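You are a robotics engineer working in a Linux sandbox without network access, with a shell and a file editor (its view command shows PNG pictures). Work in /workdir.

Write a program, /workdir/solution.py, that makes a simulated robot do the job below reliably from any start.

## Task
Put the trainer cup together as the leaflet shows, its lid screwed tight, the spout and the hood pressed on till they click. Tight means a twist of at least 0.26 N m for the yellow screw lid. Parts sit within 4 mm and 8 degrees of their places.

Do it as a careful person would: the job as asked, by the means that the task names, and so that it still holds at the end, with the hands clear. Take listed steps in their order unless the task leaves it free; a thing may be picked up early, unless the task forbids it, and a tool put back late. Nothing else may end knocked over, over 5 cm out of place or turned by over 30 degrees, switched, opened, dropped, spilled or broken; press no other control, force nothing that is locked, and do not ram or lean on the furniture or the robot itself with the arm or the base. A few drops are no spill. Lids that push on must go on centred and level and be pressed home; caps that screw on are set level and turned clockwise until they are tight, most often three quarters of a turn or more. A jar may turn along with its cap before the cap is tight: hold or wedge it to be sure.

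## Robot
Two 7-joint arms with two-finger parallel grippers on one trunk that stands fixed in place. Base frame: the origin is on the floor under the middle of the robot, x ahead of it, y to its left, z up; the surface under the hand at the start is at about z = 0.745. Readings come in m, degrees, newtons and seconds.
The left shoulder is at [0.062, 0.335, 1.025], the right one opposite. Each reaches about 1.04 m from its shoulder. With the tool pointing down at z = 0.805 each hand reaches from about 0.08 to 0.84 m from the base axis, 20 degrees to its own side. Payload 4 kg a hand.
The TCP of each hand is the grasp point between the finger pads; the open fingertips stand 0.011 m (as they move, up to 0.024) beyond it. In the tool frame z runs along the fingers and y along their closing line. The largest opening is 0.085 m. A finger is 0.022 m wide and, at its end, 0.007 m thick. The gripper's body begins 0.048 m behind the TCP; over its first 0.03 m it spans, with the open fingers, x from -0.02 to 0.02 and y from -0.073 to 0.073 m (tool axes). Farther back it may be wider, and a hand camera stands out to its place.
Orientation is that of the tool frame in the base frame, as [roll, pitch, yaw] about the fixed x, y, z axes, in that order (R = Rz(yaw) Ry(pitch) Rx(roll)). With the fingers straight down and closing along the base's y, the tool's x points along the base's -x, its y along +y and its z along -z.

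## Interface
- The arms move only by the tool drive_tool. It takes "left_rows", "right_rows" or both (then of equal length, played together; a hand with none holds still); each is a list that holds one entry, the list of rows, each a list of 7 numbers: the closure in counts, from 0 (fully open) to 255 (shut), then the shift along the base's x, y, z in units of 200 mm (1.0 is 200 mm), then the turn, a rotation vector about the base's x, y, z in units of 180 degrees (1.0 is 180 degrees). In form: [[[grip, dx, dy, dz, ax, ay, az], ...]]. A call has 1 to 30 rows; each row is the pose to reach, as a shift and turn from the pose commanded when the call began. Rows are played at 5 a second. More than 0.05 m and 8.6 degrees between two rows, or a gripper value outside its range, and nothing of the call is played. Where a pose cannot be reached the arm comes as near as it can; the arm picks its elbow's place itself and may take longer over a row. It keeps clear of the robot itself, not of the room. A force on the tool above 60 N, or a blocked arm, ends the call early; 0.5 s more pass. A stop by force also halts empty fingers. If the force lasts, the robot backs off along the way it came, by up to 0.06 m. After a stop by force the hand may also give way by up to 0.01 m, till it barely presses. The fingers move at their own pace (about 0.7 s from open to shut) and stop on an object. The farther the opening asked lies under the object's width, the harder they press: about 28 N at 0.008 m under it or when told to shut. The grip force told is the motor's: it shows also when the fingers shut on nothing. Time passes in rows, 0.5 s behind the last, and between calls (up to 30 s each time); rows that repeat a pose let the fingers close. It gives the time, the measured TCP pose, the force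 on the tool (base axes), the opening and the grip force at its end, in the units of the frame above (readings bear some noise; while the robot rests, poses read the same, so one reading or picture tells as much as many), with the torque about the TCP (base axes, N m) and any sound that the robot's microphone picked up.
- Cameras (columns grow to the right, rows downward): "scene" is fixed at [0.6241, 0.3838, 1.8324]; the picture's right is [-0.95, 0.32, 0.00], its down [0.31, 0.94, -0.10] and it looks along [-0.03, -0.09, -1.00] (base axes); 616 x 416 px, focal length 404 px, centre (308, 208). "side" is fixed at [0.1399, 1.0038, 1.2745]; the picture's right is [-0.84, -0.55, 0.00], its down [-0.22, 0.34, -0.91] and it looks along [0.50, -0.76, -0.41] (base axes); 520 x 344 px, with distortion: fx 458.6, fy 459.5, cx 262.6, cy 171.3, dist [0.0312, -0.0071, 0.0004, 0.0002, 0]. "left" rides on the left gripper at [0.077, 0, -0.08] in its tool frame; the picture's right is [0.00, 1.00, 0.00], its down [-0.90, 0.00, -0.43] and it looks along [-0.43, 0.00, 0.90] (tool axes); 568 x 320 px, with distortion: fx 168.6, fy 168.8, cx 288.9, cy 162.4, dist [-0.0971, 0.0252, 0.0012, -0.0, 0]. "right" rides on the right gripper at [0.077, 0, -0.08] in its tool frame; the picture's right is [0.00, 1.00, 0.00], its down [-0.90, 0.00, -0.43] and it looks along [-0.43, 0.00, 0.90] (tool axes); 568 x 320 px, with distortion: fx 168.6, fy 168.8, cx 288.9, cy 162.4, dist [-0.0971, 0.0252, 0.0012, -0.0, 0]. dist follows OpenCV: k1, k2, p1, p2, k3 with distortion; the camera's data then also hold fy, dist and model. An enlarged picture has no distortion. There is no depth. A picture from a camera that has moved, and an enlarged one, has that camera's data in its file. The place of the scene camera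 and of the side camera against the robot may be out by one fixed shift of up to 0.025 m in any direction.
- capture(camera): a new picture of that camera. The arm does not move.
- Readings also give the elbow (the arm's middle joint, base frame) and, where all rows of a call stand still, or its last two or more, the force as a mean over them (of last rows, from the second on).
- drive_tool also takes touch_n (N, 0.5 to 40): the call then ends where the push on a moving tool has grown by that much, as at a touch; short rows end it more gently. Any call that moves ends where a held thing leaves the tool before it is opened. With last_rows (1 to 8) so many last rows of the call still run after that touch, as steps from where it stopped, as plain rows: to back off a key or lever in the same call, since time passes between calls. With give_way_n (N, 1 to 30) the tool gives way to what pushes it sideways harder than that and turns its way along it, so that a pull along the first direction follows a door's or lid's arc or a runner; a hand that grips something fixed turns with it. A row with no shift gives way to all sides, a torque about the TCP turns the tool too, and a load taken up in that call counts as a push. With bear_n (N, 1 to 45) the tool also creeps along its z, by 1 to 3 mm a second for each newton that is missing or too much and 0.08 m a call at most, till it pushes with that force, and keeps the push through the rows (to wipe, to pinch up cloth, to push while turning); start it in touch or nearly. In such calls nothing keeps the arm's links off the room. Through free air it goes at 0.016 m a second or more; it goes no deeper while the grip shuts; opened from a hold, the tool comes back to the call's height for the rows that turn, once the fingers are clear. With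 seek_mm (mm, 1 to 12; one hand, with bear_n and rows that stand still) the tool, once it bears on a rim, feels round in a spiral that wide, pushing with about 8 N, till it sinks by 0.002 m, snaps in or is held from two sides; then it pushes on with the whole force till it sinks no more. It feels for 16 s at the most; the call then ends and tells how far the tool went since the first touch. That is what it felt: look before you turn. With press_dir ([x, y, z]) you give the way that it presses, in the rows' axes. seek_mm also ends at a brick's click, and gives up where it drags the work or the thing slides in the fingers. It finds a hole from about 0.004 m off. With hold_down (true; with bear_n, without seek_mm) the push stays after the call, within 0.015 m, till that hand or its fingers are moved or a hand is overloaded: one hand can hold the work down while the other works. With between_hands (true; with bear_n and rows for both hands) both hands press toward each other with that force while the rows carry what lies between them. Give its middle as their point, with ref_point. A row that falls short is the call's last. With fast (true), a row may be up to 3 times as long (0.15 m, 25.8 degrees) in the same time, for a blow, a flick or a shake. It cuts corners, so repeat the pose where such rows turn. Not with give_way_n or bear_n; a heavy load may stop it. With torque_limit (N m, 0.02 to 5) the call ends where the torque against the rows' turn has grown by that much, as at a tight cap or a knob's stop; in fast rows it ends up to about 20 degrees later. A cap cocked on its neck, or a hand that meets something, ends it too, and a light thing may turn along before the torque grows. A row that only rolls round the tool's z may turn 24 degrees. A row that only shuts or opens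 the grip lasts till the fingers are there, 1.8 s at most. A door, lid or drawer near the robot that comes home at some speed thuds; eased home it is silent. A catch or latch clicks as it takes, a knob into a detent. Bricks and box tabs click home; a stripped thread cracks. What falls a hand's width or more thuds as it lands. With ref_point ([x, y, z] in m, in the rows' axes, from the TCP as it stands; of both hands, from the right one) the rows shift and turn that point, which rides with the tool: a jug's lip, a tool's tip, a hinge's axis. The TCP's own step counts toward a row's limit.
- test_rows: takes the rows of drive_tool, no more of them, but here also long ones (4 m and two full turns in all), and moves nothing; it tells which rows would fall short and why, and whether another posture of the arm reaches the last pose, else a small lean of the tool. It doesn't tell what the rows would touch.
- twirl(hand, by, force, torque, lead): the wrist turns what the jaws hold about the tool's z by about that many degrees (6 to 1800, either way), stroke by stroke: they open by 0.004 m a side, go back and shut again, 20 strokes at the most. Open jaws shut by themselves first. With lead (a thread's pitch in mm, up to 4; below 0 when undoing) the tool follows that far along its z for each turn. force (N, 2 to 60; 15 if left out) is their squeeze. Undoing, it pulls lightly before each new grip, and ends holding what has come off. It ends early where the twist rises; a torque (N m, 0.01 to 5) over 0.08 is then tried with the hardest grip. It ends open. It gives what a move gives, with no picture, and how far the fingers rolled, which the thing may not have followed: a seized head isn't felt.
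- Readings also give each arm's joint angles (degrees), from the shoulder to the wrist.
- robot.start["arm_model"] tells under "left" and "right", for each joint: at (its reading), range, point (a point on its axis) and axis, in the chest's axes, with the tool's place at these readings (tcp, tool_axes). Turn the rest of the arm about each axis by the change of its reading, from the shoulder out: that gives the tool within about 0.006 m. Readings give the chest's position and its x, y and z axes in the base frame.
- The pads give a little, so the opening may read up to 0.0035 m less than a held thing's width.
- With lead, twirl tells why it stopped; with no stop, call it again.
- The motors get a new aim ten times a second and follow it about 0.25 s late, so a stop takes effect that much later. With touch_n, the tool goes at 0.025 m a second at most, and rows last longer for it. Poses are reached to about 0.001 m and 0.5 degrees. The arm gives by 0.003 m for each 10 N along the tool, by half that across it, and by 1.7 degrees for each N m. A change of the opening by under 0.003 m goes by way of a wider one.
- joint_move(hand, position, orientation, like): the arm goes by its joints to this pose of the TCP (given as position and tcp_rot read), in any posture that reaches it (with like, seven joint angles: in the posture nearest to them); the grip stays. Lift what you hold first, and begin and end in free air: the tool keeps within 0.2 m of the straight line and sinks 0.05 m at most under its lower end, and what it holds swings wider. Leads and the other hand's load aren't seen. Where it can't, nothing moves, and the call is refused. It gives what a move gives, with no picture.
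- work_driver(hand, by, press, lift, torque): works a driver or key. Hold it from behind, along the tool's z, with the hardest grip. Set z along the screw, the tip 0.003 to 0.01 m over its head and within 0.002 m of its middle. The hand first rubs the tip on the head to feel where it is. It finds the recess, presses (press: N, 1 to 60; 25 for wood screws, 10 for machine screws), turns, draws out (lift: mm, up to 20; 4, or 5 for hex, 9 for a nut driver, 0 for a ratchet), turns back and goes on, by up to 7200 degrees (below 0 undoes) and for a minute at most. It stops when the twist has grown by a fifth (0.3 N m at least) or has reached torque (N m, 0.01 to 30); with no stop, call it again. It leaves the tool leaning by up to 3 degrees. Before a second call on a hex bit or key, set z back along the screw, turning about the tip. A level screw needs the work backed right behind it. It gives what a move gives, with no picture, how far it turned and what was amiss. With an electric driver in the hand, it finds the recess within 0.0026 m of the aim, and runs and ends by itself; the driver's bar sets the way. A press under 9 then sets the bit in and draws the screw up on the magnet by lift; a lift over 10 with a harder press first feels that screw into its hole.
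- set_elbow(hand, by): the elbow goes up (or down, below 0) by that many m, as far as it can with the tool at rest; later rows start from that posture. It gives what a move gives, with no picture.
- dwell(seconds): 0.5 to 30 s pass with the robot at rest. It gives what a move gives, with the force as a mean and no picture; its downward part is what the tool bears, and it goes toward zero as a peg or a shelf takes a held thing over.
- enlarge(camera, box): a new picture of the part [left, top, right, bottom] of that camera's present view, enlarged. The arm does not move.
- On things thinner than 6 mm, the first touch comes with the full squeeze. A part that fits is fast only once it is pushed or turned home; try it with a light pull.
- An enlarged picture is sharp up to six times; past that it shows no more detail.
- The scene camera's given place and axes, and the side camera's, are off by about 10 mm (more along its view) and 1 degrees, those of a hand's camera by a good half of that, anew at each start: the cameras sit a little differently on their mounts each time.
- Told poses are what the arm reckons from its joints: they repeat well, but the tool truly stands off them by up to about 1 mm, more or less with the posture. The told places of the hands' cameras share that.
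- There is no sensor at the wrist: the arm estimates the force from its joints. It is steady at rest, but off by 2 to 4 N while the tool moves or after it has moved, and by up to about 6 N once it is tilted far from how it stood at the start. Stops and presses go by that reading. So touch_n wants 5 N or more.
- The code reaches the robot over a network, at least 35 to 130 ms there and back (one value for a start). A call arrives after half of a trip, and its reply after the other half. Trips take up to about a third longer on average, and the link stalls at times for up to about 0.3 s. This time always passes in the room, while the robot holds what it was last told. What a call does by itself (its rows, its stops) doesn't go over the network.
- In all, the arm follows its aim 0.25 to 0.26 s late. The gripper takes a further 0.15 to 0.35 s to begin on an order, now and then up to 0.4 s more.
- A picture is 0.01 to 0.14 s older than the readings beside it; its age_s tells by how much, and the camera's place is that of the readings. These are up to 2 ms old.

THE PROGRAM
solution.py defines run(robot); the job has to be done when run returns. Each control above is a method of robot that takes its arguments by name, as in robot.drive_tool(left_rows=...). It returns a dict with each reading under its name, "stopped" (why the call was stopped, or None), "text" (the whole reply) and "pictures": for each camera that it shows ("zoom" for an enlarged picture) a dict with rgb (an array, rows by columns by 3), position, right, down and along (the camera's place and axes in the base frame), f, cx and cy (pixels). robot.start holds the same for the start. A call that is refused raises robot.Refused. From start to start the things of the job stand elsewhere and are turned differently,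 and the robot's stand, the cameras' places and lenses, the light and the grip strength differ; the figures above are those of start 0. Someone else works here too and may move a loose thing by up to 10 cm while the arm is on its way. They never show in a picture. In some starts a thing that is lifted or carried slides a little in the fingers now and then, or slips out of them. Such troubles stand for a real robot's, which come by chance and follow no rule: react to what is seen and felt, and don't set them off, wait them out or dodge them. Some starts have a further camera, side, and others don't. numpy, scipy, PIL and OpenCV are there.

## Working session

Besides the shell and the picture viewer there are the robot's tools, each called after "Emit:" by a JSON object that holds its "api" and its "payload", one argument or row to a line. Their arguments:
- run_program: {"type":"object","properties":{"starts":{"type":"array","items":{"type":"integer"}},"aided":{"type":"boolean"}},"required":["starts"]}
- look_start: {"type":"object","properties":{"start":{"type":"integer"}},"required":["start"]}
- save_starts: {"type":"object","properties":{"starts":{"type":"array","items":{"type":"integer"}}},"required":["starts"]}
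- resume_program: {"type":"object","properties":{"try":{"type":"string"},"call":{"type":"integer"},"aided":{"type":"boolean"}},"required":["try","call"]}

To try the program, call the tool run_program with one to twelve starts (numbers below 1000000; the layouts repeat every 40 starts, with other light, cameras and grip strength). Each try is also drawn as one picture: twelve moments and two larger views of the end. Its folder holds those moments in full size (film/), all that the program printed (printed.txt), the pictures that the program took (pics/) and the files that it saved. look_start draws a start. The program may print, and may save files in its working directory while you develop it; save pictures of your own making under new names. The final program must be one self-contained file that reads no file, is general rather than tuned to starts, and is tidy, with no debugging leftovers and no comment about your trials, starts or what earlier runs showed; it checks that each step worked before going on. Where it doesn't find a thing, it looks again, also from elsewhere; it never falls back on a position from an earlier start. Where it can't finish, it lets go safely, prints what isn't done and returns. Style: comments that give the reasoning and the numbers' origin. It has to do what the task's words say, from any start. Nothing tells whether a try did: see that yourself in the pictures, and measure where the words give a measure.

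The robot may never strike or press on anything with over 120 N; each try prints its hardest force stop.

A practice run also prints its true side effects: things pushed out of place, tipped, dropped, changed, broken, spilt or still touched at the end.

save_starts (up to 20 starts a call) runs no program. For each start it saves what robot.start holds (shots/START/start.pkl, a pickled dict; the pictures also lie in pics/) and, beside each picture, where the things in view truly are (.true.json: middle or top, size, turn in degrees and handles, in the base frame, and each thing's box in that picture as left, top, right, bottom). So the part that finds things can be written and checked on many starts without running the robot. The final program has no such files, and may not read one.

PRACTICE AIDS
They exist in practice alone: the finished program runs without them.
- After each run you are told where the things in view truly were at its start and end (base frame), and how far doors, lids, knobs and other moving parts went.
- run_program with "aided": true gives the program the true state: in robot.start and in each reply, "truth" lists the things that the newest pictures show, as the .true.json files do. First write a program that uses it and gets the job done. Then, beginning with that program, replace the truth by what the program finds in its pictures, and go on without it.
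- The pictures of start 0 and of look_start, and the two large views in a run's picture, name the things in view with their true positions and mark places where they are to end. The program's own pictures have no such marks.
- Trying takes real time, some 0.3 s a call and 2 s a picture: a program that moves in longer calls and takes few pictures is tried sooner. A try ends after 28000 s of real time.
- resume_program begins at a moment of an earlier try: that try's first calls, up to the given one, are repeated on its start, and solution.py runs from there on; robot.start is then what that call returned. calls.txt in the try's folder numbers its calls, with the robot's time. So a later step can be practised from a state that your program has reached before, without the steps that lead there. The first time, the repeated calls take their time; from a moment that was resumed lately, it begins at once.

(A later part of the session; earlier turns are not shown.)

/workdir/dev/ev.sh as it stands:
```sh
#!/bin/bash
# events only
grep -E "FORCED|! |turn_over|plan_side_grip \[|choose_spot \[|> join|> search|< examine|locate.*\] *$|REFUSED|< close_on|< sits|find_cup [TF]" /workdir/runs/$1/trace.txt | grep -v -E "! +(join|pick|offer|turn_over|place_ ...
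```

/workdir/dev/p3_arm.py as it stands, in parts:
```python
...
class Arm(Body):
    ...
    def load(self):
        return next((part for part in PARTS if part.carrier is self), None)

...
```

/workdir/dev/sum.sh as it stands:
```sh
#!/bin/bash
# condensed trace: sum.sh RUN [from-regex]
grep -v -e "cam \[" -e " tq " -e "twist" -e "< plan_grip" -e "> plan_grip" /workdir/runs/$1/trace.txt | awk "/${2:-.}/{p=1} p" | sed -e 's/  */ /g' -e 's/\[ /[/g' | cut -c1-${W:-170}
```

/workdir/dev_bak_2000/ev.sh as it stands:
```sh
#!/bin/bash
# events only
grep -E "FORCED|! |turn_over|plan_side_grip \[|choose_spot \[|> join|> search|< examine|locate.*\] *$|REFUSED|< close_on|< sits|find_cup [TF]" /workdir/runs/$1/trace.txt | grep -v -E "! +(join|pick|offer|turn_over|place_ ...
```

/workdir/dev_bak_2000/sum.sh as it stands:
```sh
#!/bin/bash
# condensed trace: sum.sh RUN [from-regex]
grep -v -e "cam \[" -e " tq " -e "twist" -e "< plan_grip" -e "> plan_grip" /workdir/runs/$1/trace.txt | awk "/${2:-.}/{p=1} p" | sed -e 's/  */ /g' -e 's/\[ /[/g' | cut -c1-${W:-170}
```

```bash
cd /workdir && W=180 dev/sum.sh 040_start125 "FORCED DROP handle" | head -26; echo ...;  W=180 dev/sum.sh 040_start125 "> offer handle ring" | awk '/> offer handle/{n++} n==2' | head -44; python3 - <<'EOF'
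import pickle
F=pickle.load(open('/workdir/runs/040_start125/views.pkl','rb')); last=None
for f in F:
    t=f['truth']; c=t.get('blue trainer cup'); r=t.get('orange handle ring')
    s=(c['centre'],c['yaw'],r['centre'],r['yaw'])
    if s!=last and 75<f['n']<400: print(f['n'],s)
    last=s
EOF
```

```text
 169.7 #91 FORCED DROP handle ring [305.2 197.9 884.5]
 169.7 #91 ! offer Trouble('the left hand was stopped (forced drop of handle ring)')
 169.7 #91 ! join Trouble('the left hand was stopped (forced drop of handle ring)')
 169.7 #91 > recover
 169.7 #91 > withdraw
 170.8 #92 . drive l 3 [304.9 197.7 904.6] o50.1 g0 F [-1.4 -0.5 -0.7] q [26 8 -3 128 1 44 -46] 
 172.2 #93 . drive l 4 [304.9 198.1 1040.2] o50.1 g0 F [-2.1 -0.9 -0.5] q [26 -3 -3 111 0 72 -45] 
 175.2 #94 . joint l 0 [479.6 400.6 1040.3] o50.1 g0 F [-1. -1.4 -0.9] q [-9 17 1 88 0 76 0] 
 175.2 #94 > park_right
 177.8 #95 . drive r 10 [400. -50.4 999.3] o68.4 g0 F [3.4 -4.4 3. ] q [-18 40 -18 126 100 -70 -17] el [31. -42. 135.] 
 185.4 #96 . joint r 0 [320. -350.4 1000.2] o68.4 g0 F [1.9 -3.1 0.4] q [-7 -3 -2 118 0 65 35] el [4. -33. 145.] 
 185.4 #96 > find_cup
 188.3 #97 . drive l 12 [354.8 178.9 1043.6] o50.1 g0 F [-1.6 -0.3 -0.4] q [15 0 -16 108 4 66 -32] 
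 188.3 #100 FIT 15 cu0.69
 188.3 #100 cup [282. 149.9 745. ] lean 0.0 err[-0. -0.1 0. ] tilt 0.0/0 yaw -2.3/-2.0 
 188.3 #100 FIT 16 cu0.68
 188.3 #100 cup [281.9 150. 745. ] lean 0.0 err[-0.1 -0. 0. ] tilt 0.0/0 yaw 1.8/-2.0 
 188.3 #100 < find_cup True
 188.3 #100 > join handle ring
 188.3 #100 > stand_up handle ring
 188.3 #100 > search handle ring
 188.3 #100 > park_right
 191.3 #101 . drive l 7 [360.3 209.9 1043.8] o84.8 g0 F [-1. -1. -0.1] q [12 -1 -14 108 6 67 -43] 
 194.7 #104 . drive l 13 [317.7 163.9 1043.9] o84.8 g0 F [-0.6 0.6 -0.7] q [17 -5 -13 112 -3 65 16] 
 194.7 #106 locate handle ring 0.92 [318.1 221.3 745.3] lean 1 err[-1. 0.1 0.4] tilt 0.6/0 yaw 172.7/-7.0 [0.319, 0.221, 0.773]
 194.7 #106 > examine handle ring [318. 221.1 773.4]
...
 228.3 #126 > offer handle ring [0. 0. 0.]
 232.2 #127 . drive l 16 [216. 171.4 892.7] o59.5 g32 F [-0.8 -0.9 -1. ] q [25 4 -22 136 3 40 -33] 
 240.7 #128 . joint r 0 [399.8 -50.1 1000.4] o68.4 g0 F [6.2 -1.6 2.5] q [-18 40 -18 126 99 -70 -17] el [31. -42. 135.] 
 244.3 #129 . drive r 15 [247.5 88.8 827.2] o68.4 g0 F [6. -3.8 1.4] q [11 80 -23 141 56 -76 46] el [47. -26. 110.] 
 244.3 #129 > bear_angle
 244.3 #130 FIT 19 cu0.72
 244.3 #130 cup [213.5 170.3 746.7] lean 0.0 err[-1.4 -1.6 1.7] tilt 0.0/0 yaw -0.0/-3.0 
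 244.3 #130 < bear_angle np.float64(-14.423236514522822)
 244.3 #132 FIT 20 ri0.97 ri0.86 cu0.89 0.1s
 244.3 #132 handle ring [214.5 171.5 827.8] lean 0.0 err[-0.5 -0.5 1.9] tilt 0.0/0 yaw 179.7/0.0 held [0.2 -0.1 14.9] [-0.1 -0.7]
 244.3 #132 cup [213.5 171.7 746.7] lean 0.0 err[-1.5 -0.3 1.7] tilt 0.0/0 yaw -14.4/-3.0 
 246.1 #133 . drive l 4 [214.5 171.8 879.4] o59.5 g32 F [-0.5 -0.9 -0.8] q [25 7 -23 138 6 37 -22] 
 246.1 #135 FIT 21 ri0.88 ri0.89 cu0.82 0.2s
 246.1 #135 handle ring [213.4 172.1 813.7] lean 0.1 err[-0.6 -0.9 0.9] tilt 0.1/1 yaw 165.7/-14.0 held [0.3 0. 15.7] [-0.4 -0.7]
 246.1 #135 cup [213.7 171.5 746.7] lean 0.0 err[-1.3 -0.5 1.7] tilt 0.0/0 yaw -14.4/-3.0 
 247.7 #136 . drive l 3 [214.9 171.2 880.1] o59.5 g32 F [0.1 -0.9 -0.6] q [25 6 -23 138 5 37 -22] 
 250.0 #137 . drive l 8 {'touch_n': 6} [215.1 170.7 847.9] o59.5 g32 F [-1.7 -0.8 0.1] q [28 13 -21 141 11 28 -28] stopped in row 8 (left hand): the force on the tool changed by as
 250.0 #137 < offer np.True_
 251.4 #138 . drive l 2 [215.1 170.7 847.9] o73.6 g0 F [-1.4 -0.9 -1.5] q [28 13 -21 141 11 28 -28] 
 251.4 #138 > sits handle ring
 253.6 #139 . drive l 8 [213.4 171.9 900.1] o73.6 g0 F [-0.9 -0.7 -1.2] q [22 2 -24 136 2 41 -17] 
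 255.6 #140 . drive r 7 [247.5 88.8 827.2] o68.4 g0 F [7.1 -4. 2.3] q [11 80 -23 141 56 -76 46] el [47. -26. 110.] 
 255.6 #140 > bear_angle
 255.6 #141 FIT 22 cu0.71
 255.6 #141 cup [213.7 170.3 746.7] lean 0.0 err[-1.3 -1.7 1.7] tilt 0.0/0 yaw -14.4/-3.0 
 255.6 #141 < bear_angle np.float64(-14.5352279455299)
 255.6 #143 FIT 23 ri0.85 ri0.89 cu0.82 0.1s
 255.6 #143 handle ring [213.7 170.2 782.7] lean 0.5 err[-0.3 -0.5 1.8] tilt 0.5/0 yaw 165.8/-14.0 
 255.6 #143 cup [213.9 171.4 746.7] lean 0.0 err[-1.1 -0.6 1.7] tilt 0.0/0 yaw -14.5/-3.0 
 255.6 #143 < sits np.True_
 255.6 #143 > join fruit basket
 255.6 #143 > pick fruit basket
 255.6 #143 > stand_up fruit basket
 261.5 #144 . drive l 23 [597.1 697.4 914.7] o61.6 g0 F [-0.8 -0.4 -1. ] q [-29 54 15 45 -13 82 7] 
 261.5 #145 locate fruit basket 1.00 [597.9 696.4 749. ] lean 0 err[0.9 -0.6 0.5] tilt 0.0/0 
 261.5 #146 FIT 24 ba0.99
 261.5 #146 fruit basket [597.9 696.6 749.5] lean 0.3 err[0.7 -0.4 1. ] tilt 0.3/0 
 263.2 #147 . drive l 3 [599.9 697.1 841.9] o61.6 g0 F [-1.6 -0.4 -1.9] q [-29 57 14 52 -13 71 7] 
 265.0 #148 . drive l 6 {'touch_n': 6} [599.1 697. 825.3] o61.6 g0 F [-1. -0.8 -0.9] q [-29 58 14 54 -13 69 8] 
 265.0 #148 > close_on fruit basket
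 265.0 #149 FIT 25 ba1.00
 265.0 #149 fruit basket [598.1 696.9 750.4] lean 0.4 err[0.9 -0.2 1.9] tilt 0.4/0 
 266.7 #150 . drive l 2 [599.1 697.2 825.7] o47.6 g30 F [-1.3 -0.4 -0.6] q [-29 58 14 54 -13 69 7] 
 267.7 #151 . drive l 2 [599.4 696.7 846. ] o47.6 g30 F [-0.6 -0.2 -1. ] q [-29 57 14 52 -13 72 7] 
76 ([0.282, 0.15, 0.799], -51.0, [0.438, 0.329, 0.773], -23.0)
81 ([0.282, 0.15, 0.799], -2.0, [0.438, 0.329, 0.773], -23.0)
98 ([0.282, 0.15, 0.799], -2.0, [0.319, 0.221, 0.773], -7.0)
119 ([0.215, 0.172, 0.799], -3.0, [0.319, 0.221, 0.773], -7.0)
130 ([0.215, 0.172, 0.799], -3.0, [0.215, 0.172, 0.854], 0.0)
134 ([0.215, 0.172, 0.799], -3.0, [0.214, 0.173, 0.841], -14.0)
141 ([0.215, 0.172, 0.799], -3.0, [0.214, 0.171, 0.809], -14.0)
161 ([0.214, 0.172, 0.799], -3.0, [0.214, 0.171, 0.809], -14.0)
316 ([0.214, 0.172, 0.799], -3.0, [0.215, 0.171, 0.809], -15.0)
359 ([0.214, 0.172, 0.799], -3.0, [0.214, 0.172, 0.809], -23.0)
```

View /workdir/runs/040_start125/fits/019.jpg

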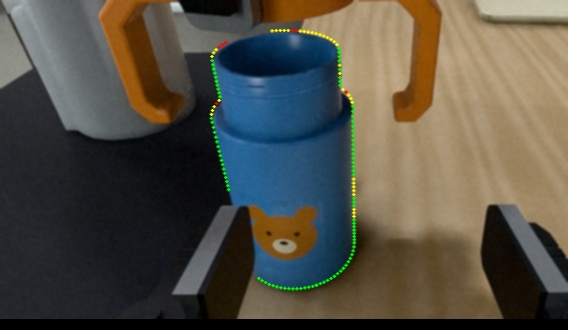

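```bash
cd /workdir && for r in $(ls -d runs/03[1458]_* runs/040_* runs/027_*); do grep -B2 "< bear_angle" $r/trace.txt | grep -v FIT | grep -v "^--" | paste - - | sed -e 's/.*yaw [-0-9.]*\/\([-0-9.]*\).*float64(\([-0-9.]*\)).*/\1 \2/' | grep -E "^[-0-9. ]+$" | awk -v r=$r '$1<40 && $1>-40 {printf "%s:%.1f ",$1,$2-$1} END{print r}'; done | cut -c1-150
```

```text
-1.0:0.9 -1.0:0.6 -1.0:0.8 -1.0:0.5 -1.0:0.4 -2.0:0.7 runs/027_start100
-17.0:-0.2 0.0:0.3 0.0:0.4 0.0:0.4 0.0:0.3 0.0:0.4 0.0:0.2 runs/027_start101
-34.0:0.7 -1.0:0.2 -1.0:-0.0 -1.0:0.1 -1.0:0.3 -1.0:-0.2 -8.0:0.1 runs/027_start102
-1.0:0.4 -1.0:0.3 -1.0:0.4 -1.0:0.2 -1.0:0.1 -1.0:0.3 runs/027_start91
3.0:0.2 3.0:0.0 3.0:0.2 3.0:0.4 3.0:0.3 1.0:0.5 runs/027_start92
-2.0:0.9 -2.0:0.9 -2.0:1.1 -2.0:1.3 -2.0:0.5 -12.0:1.1 runs/027_start93
0.0:-0.4 0.0:-0.7 0.0:-0.6 0.0:-0.4 0.0:-0.0 -15.0:-0.4 runs/027_start94
5.0:0.6 -1.0:0.7 -1.0:0.8 -1.0:0.8 -1.0:0.5 -1.0:0.5 -8.0:1.2 runs/027_start95
-1.0:0.6 -1.0:0.3 -1.0:0.8 -1.0:1.0 -1.0:0.0 -1.0:0.9 runs/027_start96
0.0:0.7 0.0:0.1 0.0:0.7 0.0:0.9 0.0:0.6 -13.0:1.3 runs/027_start97
-30.0:-0.6 0.0:0.6 0.0:0.5 0.0:0.4 0.0:0.2 0.0:0.0 0.0:0.5 runs/027_start98
-2.0:0.7 -2.0:0.5 -2.0:0.4 -2.0:0.7 -2.0:0.5 -4.0:0.0 runs/027_start99
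-2.0:1.0 -2.0:0.6 -2.0:0.9 -2.0:1.2 -2.0:1.2 -3.0:0.8 runs/031_start103
19.0:1.1 -1.0:0.5 -1.0:0.3 -1.0:0.3 -2.0:1.3 -2.0:1.2 -14.0:0.9 runs/031_start104
-1.0:0.9 -1.0:1.0 -1.0:0.3 -1.0:0.3 -1.0:1.0 -13.0:0.9 runs/031_start105
-30.0:-1.5 1.0:-0.7 1.0:-0.9 1.0:-1.0 1.0:-1.2 1.0:-1.0 -17.0:-0.2 runs/031_start106
-1.0:-0.1 -1.0:-0.3 -1.0:-0.2 -1.0:-0.3 -1.0:-0.3 -7.0:0.4 runs/031_start107
18.0:0.8 -1.0:0.1 0.0:0.0 0.0:0.2 0.0:0.2 0.0:0.1 runs/031_start108
-25.0:0.1 0.0:0.9 0.0:0.7 0.0:0.5 1.0:0.5 1.0:0.4 -12.0:0.3 runs/031_start109
-1.0:-0.2 -1.0:-0.2 -1.0:-0.4 -1.0:-0.2 -1.0:-0.4 -12.0:0.4 runs/031_start110
runs/031_start111
-3.0:0.7 -3.0:0.7 -3.0:1.0 -3.0:1.0 -3.0:1.3 -16.0:1.5 runs/031_start112
17.0:0.6 0.0:-0.2 0.0:-0.4 0.0:-0.2 0.0:0.1 0.0:0.1 -13.0:-0.1 runs/031_start113
-2.0:1.2 -2.0:1.1 -2.0:1.3 -2.0:1.5 -2.0:1.5 -6.0:1.6 runs/031_start93
1.0:0.3 1.0:0.4 1.0:0.4 2.0:-0.2 2.0:-0.4 1.0:-0.2 runs/034_start114
-1.0:0.4 -1.0:-0.5 -1.0:0.1 -2.0:1.3 runs/035_start115
16.0:0.7 -1.0:0.8 -1.0:0.7 -1.0:0.7 -1.0:0.8 runs/035_start116
2.0:1.1 2.0:1.3 2.0:1.2 2.0:1.4 2.0:1.0 2.0:1.3 2.0:1.2 -3.0:1.3 runs/035_start117
3.0:0.1 5.0:0.2 13.0:-0.1 -1.0:0.4 -1.0:0.5 -1.0:0.6 -1.0:0.9 -1.0:0.5 -15.0:0.5 runs/035_start118
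22.0:1.3 -1.0:0.5 0.0:-0.3 -6.0:-0.3 0.0:0.7 -4.0:-0.2 0.0:0.6 0.0:0.4 0.0:0.4 runs/035_start119
0.0:-0.2 0.0:-0.0 0.0:-0.1 0.0:-0.1 runs/035_start120
-2.0:0.4 -2.0:0.3 -2.0:0.3 -2.0:0.4 -2.0:0.8 -6.0:0.5 runs/038_start121
9.0:1.2 -1.0:0.3 -1.0:0.5 -1.0:0.3 -1.0:0.1 -1.0:0.1 -1.0:0.1 -2.0:-0.2 runs/040_start122
-2.0:0.9 runs/040_start123
1.0:-0.2 1.0:-0.4 1.0:-0.5 runs/040_start124
-2.0:1.2 -3.0:-11.4 -3.0:-11.5 runs/040_start125
-2.0:0.9 -2.0:1.1 -2.0:0.6 -2.0:0.8 runs/040_start126
5.0:0.9 -1.0:1.2 -2.0:0.7 -2.0:0.1 -2.0:0.5 -3.0:0.2 -3.0:1.0 -6.0:-0.2 runs/040_start127
```

```bash
cd /workdir && W=190 dev/ev.sh 040_start126 | awk '/join seal/{p=1} p' | head -50
```

```text
 778.9 #429 > join seal ring
 791.0 #438 < close_on True
 799.3 #440 FORCED DROP seal ring [386.6 213.8 929.6]
 816.5 #449 < find_cup True
 816.5 #449 > join seal ring
 816.5 #449 > search seal ring
 823.6 #455 locate seal ring 0.94 [474.1 205.9 760. ] lean 173 err[0.9 -0.3 3. ] tilt 172.5/180 [0.474, 0.206, 0.751]
 836.2 #463 locate seal ring 0.79 [475.1 205.9 758.3] lean 179 err[1.2 -0.1 1.3] tilt 179.2/180 [0.474, 0.206, 0.751]
 841.1 #466 > turn_over seal ring
 841.1 #466 < plan_side_grip [4. 5. -11.] b50 t180
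 859.8 #474 < choose_spot [411. 400. 768.] b-120 t0
 897.2 #484 > search seal ring
 903.0 #490 locate seal ring 0.80 [406.4 395.1 759.6] lean 174 err[0.1 -0. 2.6] tilt 173.7/180 [0.407, 0.395, 0.751]
 915.5 #498 locate seal ring 0.74 [408.3 394.9 757.8] lean 179 err[1.4 -0.2 0.8] tilt 179.4/180 [0.407, 0.395, 0.751]
 920.7 #501 > turn_over seal ring
 920.7 #501 < plan_side_grip [-0. -0. -10.] b40 t180
 938.2 #509 < choose_spot [407. 394. 768.] b-120 t0
 974.7 #519 > search seal ring
 980.5 #525 locate seal ring 0.89 [452. 456.8 759.9] lean 175 err[0.5 0.4 2.9] tilt 174.5/180 [0.452, 0.456, 0.751]
 992.8 #533 locate seal ring 0.72 [453. 456.1 757.9] lean 180 err[1. 0.1 0.9] tilt 179.6/180 [0.452, 0.456, 0.751]
 998.2 #536 > turn_over seal ring
 998.2 #536 < plan_side_grip [-0. -0. -10.] b60 t180
1014.5 #544 < choose_spot [435. 450. 767.] b-120 t0
1050.5 #554 > search seal ring
1056.4 #560 locate seal ring 0.83 [433.2 452.8 750.2] lean 20 err[-0.1 0.6 4.8] tilt 19.8/180 [0.435, 0.451, 0.751]
1068.8 #568 locate seal ring 0.77 [435.9 451.1 758. ] lean 179 err[1. 0.1 1. ] tilt 179.3/180 [0.435, 0.451, 0.751]
1074.2 #571 > turn_over seal ring
1074.2 #571 < plan_side_grip [-0. -0. -10.] b40 t180
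1091.7 #579 < choose_spot [436. 450. 768.] b-120 t0
1129.1 #589 > search seal ring
1134.8 #595 locate seal ring 0.83 [433.1 450.5 750.3] lean 20 err[0.1 0.4 4.9] tilt 20.1/180 [0.435, 0.45, 0.751]
1147.2 #603 locate seal ring 0.72 [436.5 450.5 758. ] lean 180 err[1.5 0.4 1. ] tilt 179.7/180 [0.435, 0.45, 0.751]
1152.5 #606 > turn_over seal ring
1152.5 #606 < plan_side_grip [-0. -0. -10.] b60 t180
1168.7 #614 < choose_spot [436. 450. 767.] b-120 t0
1204.2 #624 > search seal ring
1210.1 #630 locate seal ring 0.84 [435. 450.4 759.8] lean 173 err[-0.2 0.4 2.8] tilt 173.1/180 [0.436, 0.45, 0.751]
1222.4 #638 locate seal ring 0.75 [436.8 450.5 758. ] lean 179 err[0.9 0.5 1. ] tilt 179.3/180 [0.436, 0.45, 0.751]
1227.6 #641 > turn_over seal ring
1227.6 #641 < plan_side_grip [-0. -0. -10.] b50 t180
1244.4 #649 < choose_spot [436. 450. 767.] b-120 t0
1281.1 #659 > search seal ring
1287.0 #665 locate seal ring 0.84 [433.7 452.1 750.9] lean 23 err[-0.3 1. 5.4] tilt 22.5/180 [0.436, 0.45, 0.751]
1299.3 #673 locate seal ring 0.74 [437. 450.6 758. ] lean 179 err[1. 0.6 1. ] tilt 179.5/180 [0.436, 0.45, 0.751]
1304.6 #676 > turn_over seal ring
1304.6 #676 < plan_side_grip [-0. -0. -10.] b40 t180
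1322.0 #684 < choose_spot [436. 450. 767.] b-120 t0
1330.7 #687 ! swoop Trouble('the left arm was stopped (left hand): the held thing left the tool; the commanded pose is now the measured one')
1330.7 #687 ! set_down Trouble('the left arm was stopped (left hand): the held thing left the tool; the commanded pose is now the measured one')
1330.7 #687 ! stand_up Trouble('the left arm was stopped (left hand): the held thing left the tool; the commanded pose is now the measured one')
```

View /workdir/runs/040_start126/film.png

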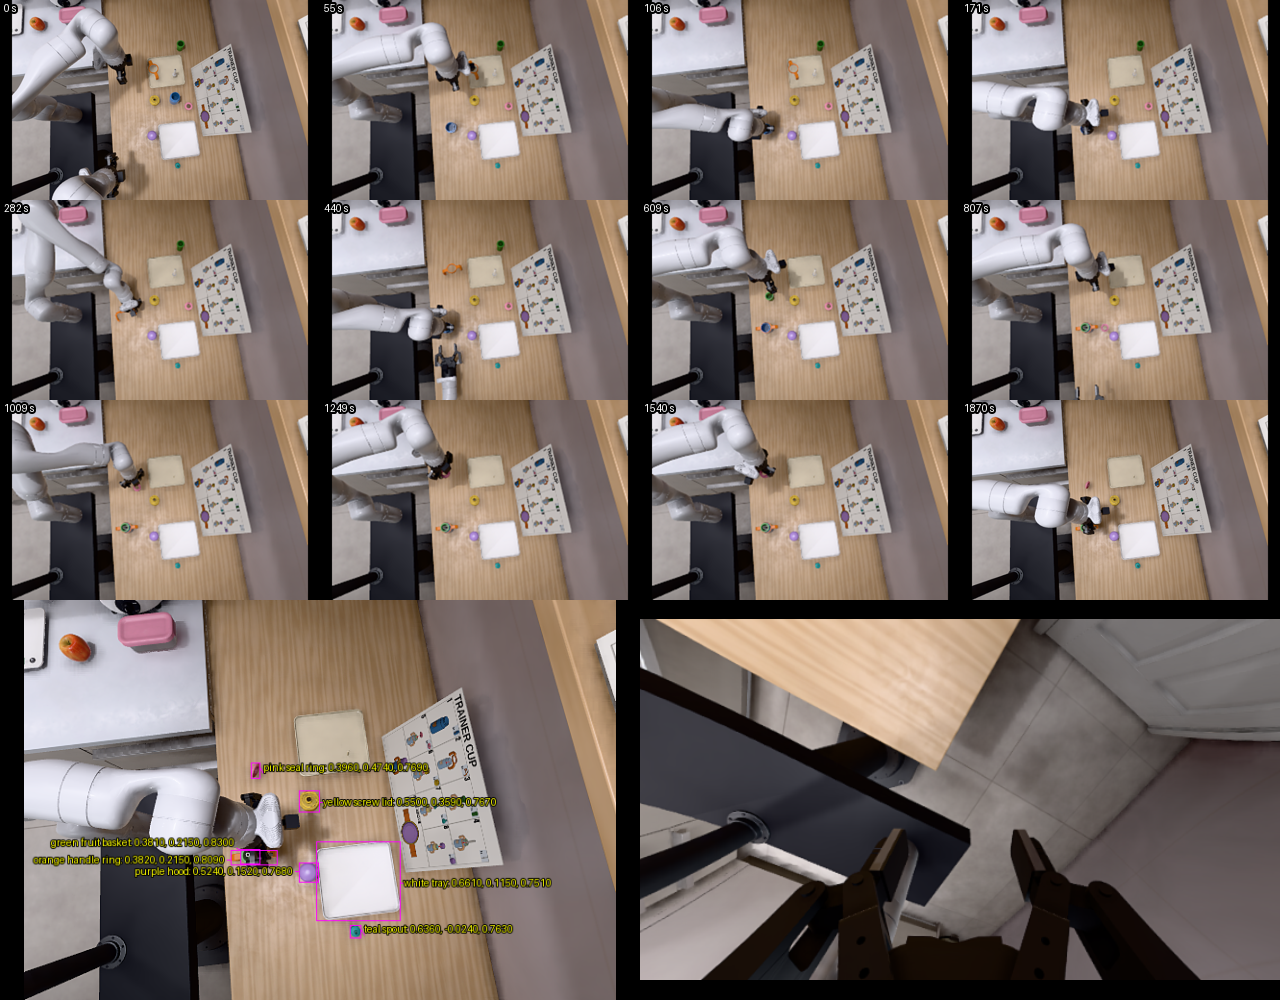

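```bash
cd /workdir && for r in 122 127 124 126; do echo == $r; W=120 dev/ev.sh 040_start$r | grep -E "FORCED|turn_over|side_grip|! |find_cup F|close_on F|sits .*False|lean (1[0-9][0-9]|[3-9][0-9]) " | awk '/locate/{sub(/err.*tilt/,"tilt")} {print}' | cut -c8-100 | awk '/FORCED DROP seal/&&r==126{exit} {print}' r=$r | head -48; done
```

```text
== 122
24 FORCED DROP cup [387.7 222.9 881.7]
#82 FORCED DROP handle ring [336.6 209.6 907. ]
#120 locate handle ring 0.56 [333.8 188.4 771. ] lean 85 tilt 85.3/87 yaw 160.8/161.0 [0.342,
#128 locate handle ring 0.84 [334.5 188.5 773.3] lean 87 tilt 87.2/87 yaw 160.4/161.0 [0.342,
#156 locate handle ring 0.83 [342.2 189.2 752.9] lean 66 tilt 66.1/66 yaw 162.9/163.0 [0.349,
#164 locate handle ring 0.91 [342.7 189.4 754.2] lean 66 tilt 66.0/66 yaw 162.9/163.0 [0.349,
#167 > turn_over handle ring
#167 < plan_side_grip [-56. 12. 37.] b-90 t45
#272 FORCED DROP fruit basket [354.2 243.4 942.6]
#332 FORCED DROP straw [614.5 491.5 908.1]
#378 locate straw 0.71 [602.6 474.8 765.5] lean 91 tilt 90.7/88 [0.54, 0.456, 0.761]
#386 locate straw 0.73 [603.1 474.3 759.4] lean 88 tilt 87.5/88 [0.54, 0.456, 0.761]
#389 > turn_over straw
#389 < plan_side_grip [0. 18. 89.] b-90 t60
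#456 FORCED DROP seal ring [385.4 223.4 913.2]
#515 FORCED DROP screw lid [493.5 351.3 803.9]
#637 FORCED DROP spout [385.1 201.1 942.1]
#652 locate spout 0.97 [452.6 184.3 763.4] lean 111 tilt 110.8/112 [0.439, 0.173, 0.756]
#660 locate spout 0.82 [452.8 184.5 763.7] lean 111 tilt 111.1/112 [0.439, 0.173, 0.756]
#663 > turn_over spout
#663 < plan_side_grip [4. 20. 7.] b-100 t90
#704 < close_on False
#741 FORCED DROP hood [385.1 204.4 955. ]
#772 locate hood 0.87 [693.8 98.3 797.8] lean 170 tilt 169.6/169 [0.697, 0.098, 0.773]
#775 > turn_over hood
#775 < plan_side_grip [-6. -1. 6.] b10 t150
#799 locate hood 0.87 [415.4 414.5 772. ] lean 90 tilt 89.9/90 [0.411, 0.391, 0.772]
#807 locate hood 0.84 [416.8 414.6 772.6] lean 89 tilt 89.0/90 [0.411, 0.391, 0.772]
#810 > turn_over hood
#810 < plan_side_grip [2. 13. 17.] b-100 t90
== 127
24 FORCED DROP cup [429. 218.7 880.9]
#86 FORCED DROP handle ring [406.5 307.2 844.3]
#101 locate handle ring 0.87 [410.1 341.8 753.3] lean 66 tilt 65.9/66 yaw -145.7/35.0 [0.397,
#109 locate handle ring 0.90 [411.1 342.1 754.4] lean 66 tilt 65.8/66 yaw -145.2/35.0 [0.397,
#112 > turn_over handle ring
#112 < plan_side_grip [-56. 4. 42.] b-90 t15
#131 locate handle ring 0.84 [393.9 319.8 753. ] lean 66 tilt 65.8/66 yaw -175.1/5.0 [0.393, 
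#139 locate handle ring 0.90 [394.5 320. 754.4] lean 66 tilt 66.1/66 yaw -175.2/5.0 [0.393, 0
#142 > turn_over handle ring
#142 < plan_side_grip [56. 4. 42.] b90 t15
#161 locate handle ring 0.88 [424.3 313. 753.8] lean 66 tilt 66.2/66 yaw -142.8/38.0 [0.409, 
#169 locate handle ring 0.92 [424.4 313.3 754.2] lean 66 tilt 65.8/66 yaw -142.6/38.0 [0.409,
#172 > turn_over handle ring
#172 < plan_side_grip [-56. 4. 42.] b90 t15
#191 locate handle ring 0.84 [403.6 289.1 752.5] lean 66 tilt 65.8/66 yaw -176.5/4.0 [0.403, 
#199 locate handle ring 0.90 [404.4 289.3 754.5] lean 66 tilt 66.0/66 yaw -176.4/4.0 [0.403, 
#202 > turn_over handle ring
#202 < plan_side_grip [56. 4. 42.] b-90 t15
#221 locate handle ring 0.87 [427.8 278.4 752.8] lean 66 tilt 65.8/66 yaw -149.6/31.0 [0.415,
#229 locate handle ring 0.92 [428. 278.7 754.4] lean 66 tilt 65.9/66 yaw -149.5/31.0 [0.415, 
#256 locate handle ring 0.83 [427.9 278.7 753.5] lean 66 tilt 66.0/66 yaw -149.7/31.0 [0.415,
#264 locate handle ring 0.92 [428. 278.8 754.2] lean 66 tilt 65.7/66 yaw -149.5/31.0 [0.415, 
#267 > turn_over handle ring
#267 < plan_side_grip [-56. 12. 37.] b90 t45
#371 FORCED DROP fruit basket [443.3 298.4 857.9]
#429 FORCED DROP straw [643.1 367.9 906.5]
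#490 FORCED DROP seal ring [573.4 -63.9 798.9]
#503 locate seal ring 0.73 [592.8 -87.3 755.7] lean 40 tilt 39.7/39 [0.594, -0.091, 0.76]
#511 locate seal ring 0.92 [593.6 -87.2 756.8] lean 40 tilt 40.1/39 [0.594, -0.091, 0.76]
#514 > turn_over seal ring
#514 < plan_side_grip [-2. 10. 17.] b-80 t45
#538 locate seal ring 0.90 [547.5 279.2 761.2] lean 170 tilt 170.0/0 [0.548, 0.28, 0.751]
#555 < close_on False
#591 FORCED DROP screw lid [394. 209.9 936.1]
#602 < find_cup False
#702 FORCED DROP spout [581.1 118.1 814.5]
#762 FORCED DROP hood [437.8 215.3 946.1]
#785 locate hood 0.89 [558.8 311.4 793.2] lean 179 tilt 179.5/180 [0.559, 0.312, 0.768]
#788 > turn_over hood
#788 < plan_side_grip [-6. -7. 8.] b50 t135
#812 locate hood 0.90 [549.9 275.4 772.3] lean 91 tilt 90.5/90 [0.547, 0.253, 0.772]
#820 locate hood 0.84 [550.6 276.1 773.9] lean 92 tilt 91.9/90 [0.547, 0.253, 0.772]
#823 > turn_over hood
#823 < plan_side_grip [0. 13. 17.] b-90 t90
== 124
#50 FORCED DROP cup [609.8 230.7 899. ]
#107 FORCED DROP handle ring [455.1 246.5 884.6]
#167 FORCED DROP fruit basket [427.2 201.4 948.7]
#227 FORCED DROP straw [522.1 326.1 908.4]
#281 < close_on False
#295 FORCED DROP seal ring [442.2 207.8 922.3]
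#345 ! search Trouble('the seal ring is nowhere to be seen')
#345 ! stand_up Trouble('the seal ring is nowhere to be seen')
#393 ! search Trouble('the seal ring is nowhere to be seen')
#393 ! stand_up Trouble('the seal ring is nowhere to be seen')
#441 ! search Trouble('the seal ring is nowhere to be seen')
#441 ! stand_up Trouble('the seal ring is nowhere to be seen')
#489 ! search Trouble('the seal ring is nowhere to be seen')
#489 ! stand_up Trouble('the seal ring is nowhere to be seen')
== 126
24 FORCED DROP cup [383.6 210.1 881.5]
#86 FORCED DROP handle ring [386.6 245.3 907.9]
#101 locate handle ring 0.78 [381.9 267.7 753.3] lean 67 tilt 66.6/66 yaw -162.9/17.0 [0.373,
#109 locate handle ring 0.90 [381.8 268.1 753.6] lean 66 tilt 66.3/66 yaw -162.8/17.0 [0.373,
#136 locate handle ring 0.79 [382.1 267.8 753.3] lean 67 tilt 66.7/66 yaw -162.9/17.0 [0.373,
#144 locate handle ring 0.91 [381.9 268. 753.7] lean 66 tilt 66.4/66 yaw -162.8/17.0 [0.373, 
#147 > turn_over handle ring
#147 < plan_side_grip [-56. 12. 37.] b90 t45
#166 locate handle ring 0.79 [376.4 271.9 753. ] lean 66 tilt 66.4/66 yaw -164.0/16.0 [0.369,
#174 locate handle ring 0.88 [376.4 272. 753.5] lean 66 tilt 66.4/66 yaw -164.0/16.0 [0.369, 
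#177 > turn_over handle ring
#177 < plan_side_grip [-56. 15. 34.] b-90 t60
#285 FORCED DROP fruit basket [386.1 232.6 943.9]
#300 locate fruit basket 0.90 [413.1 273.5 764.6] lean 85 tilt 85.5/85 [0.421, 0.304, 0.767]
#308 locate fruit basket 0.73 [412.3 274.2 765.1] lean 85 tilt 85.0/85 [0.421, 0.304, 0.767]
#311 > turn_over fruit basket
#311 < plan_side_grip [4. 10. 39.] b70 t45
#380 FORCED DROP straw [548.5 456.3 907.9]
```

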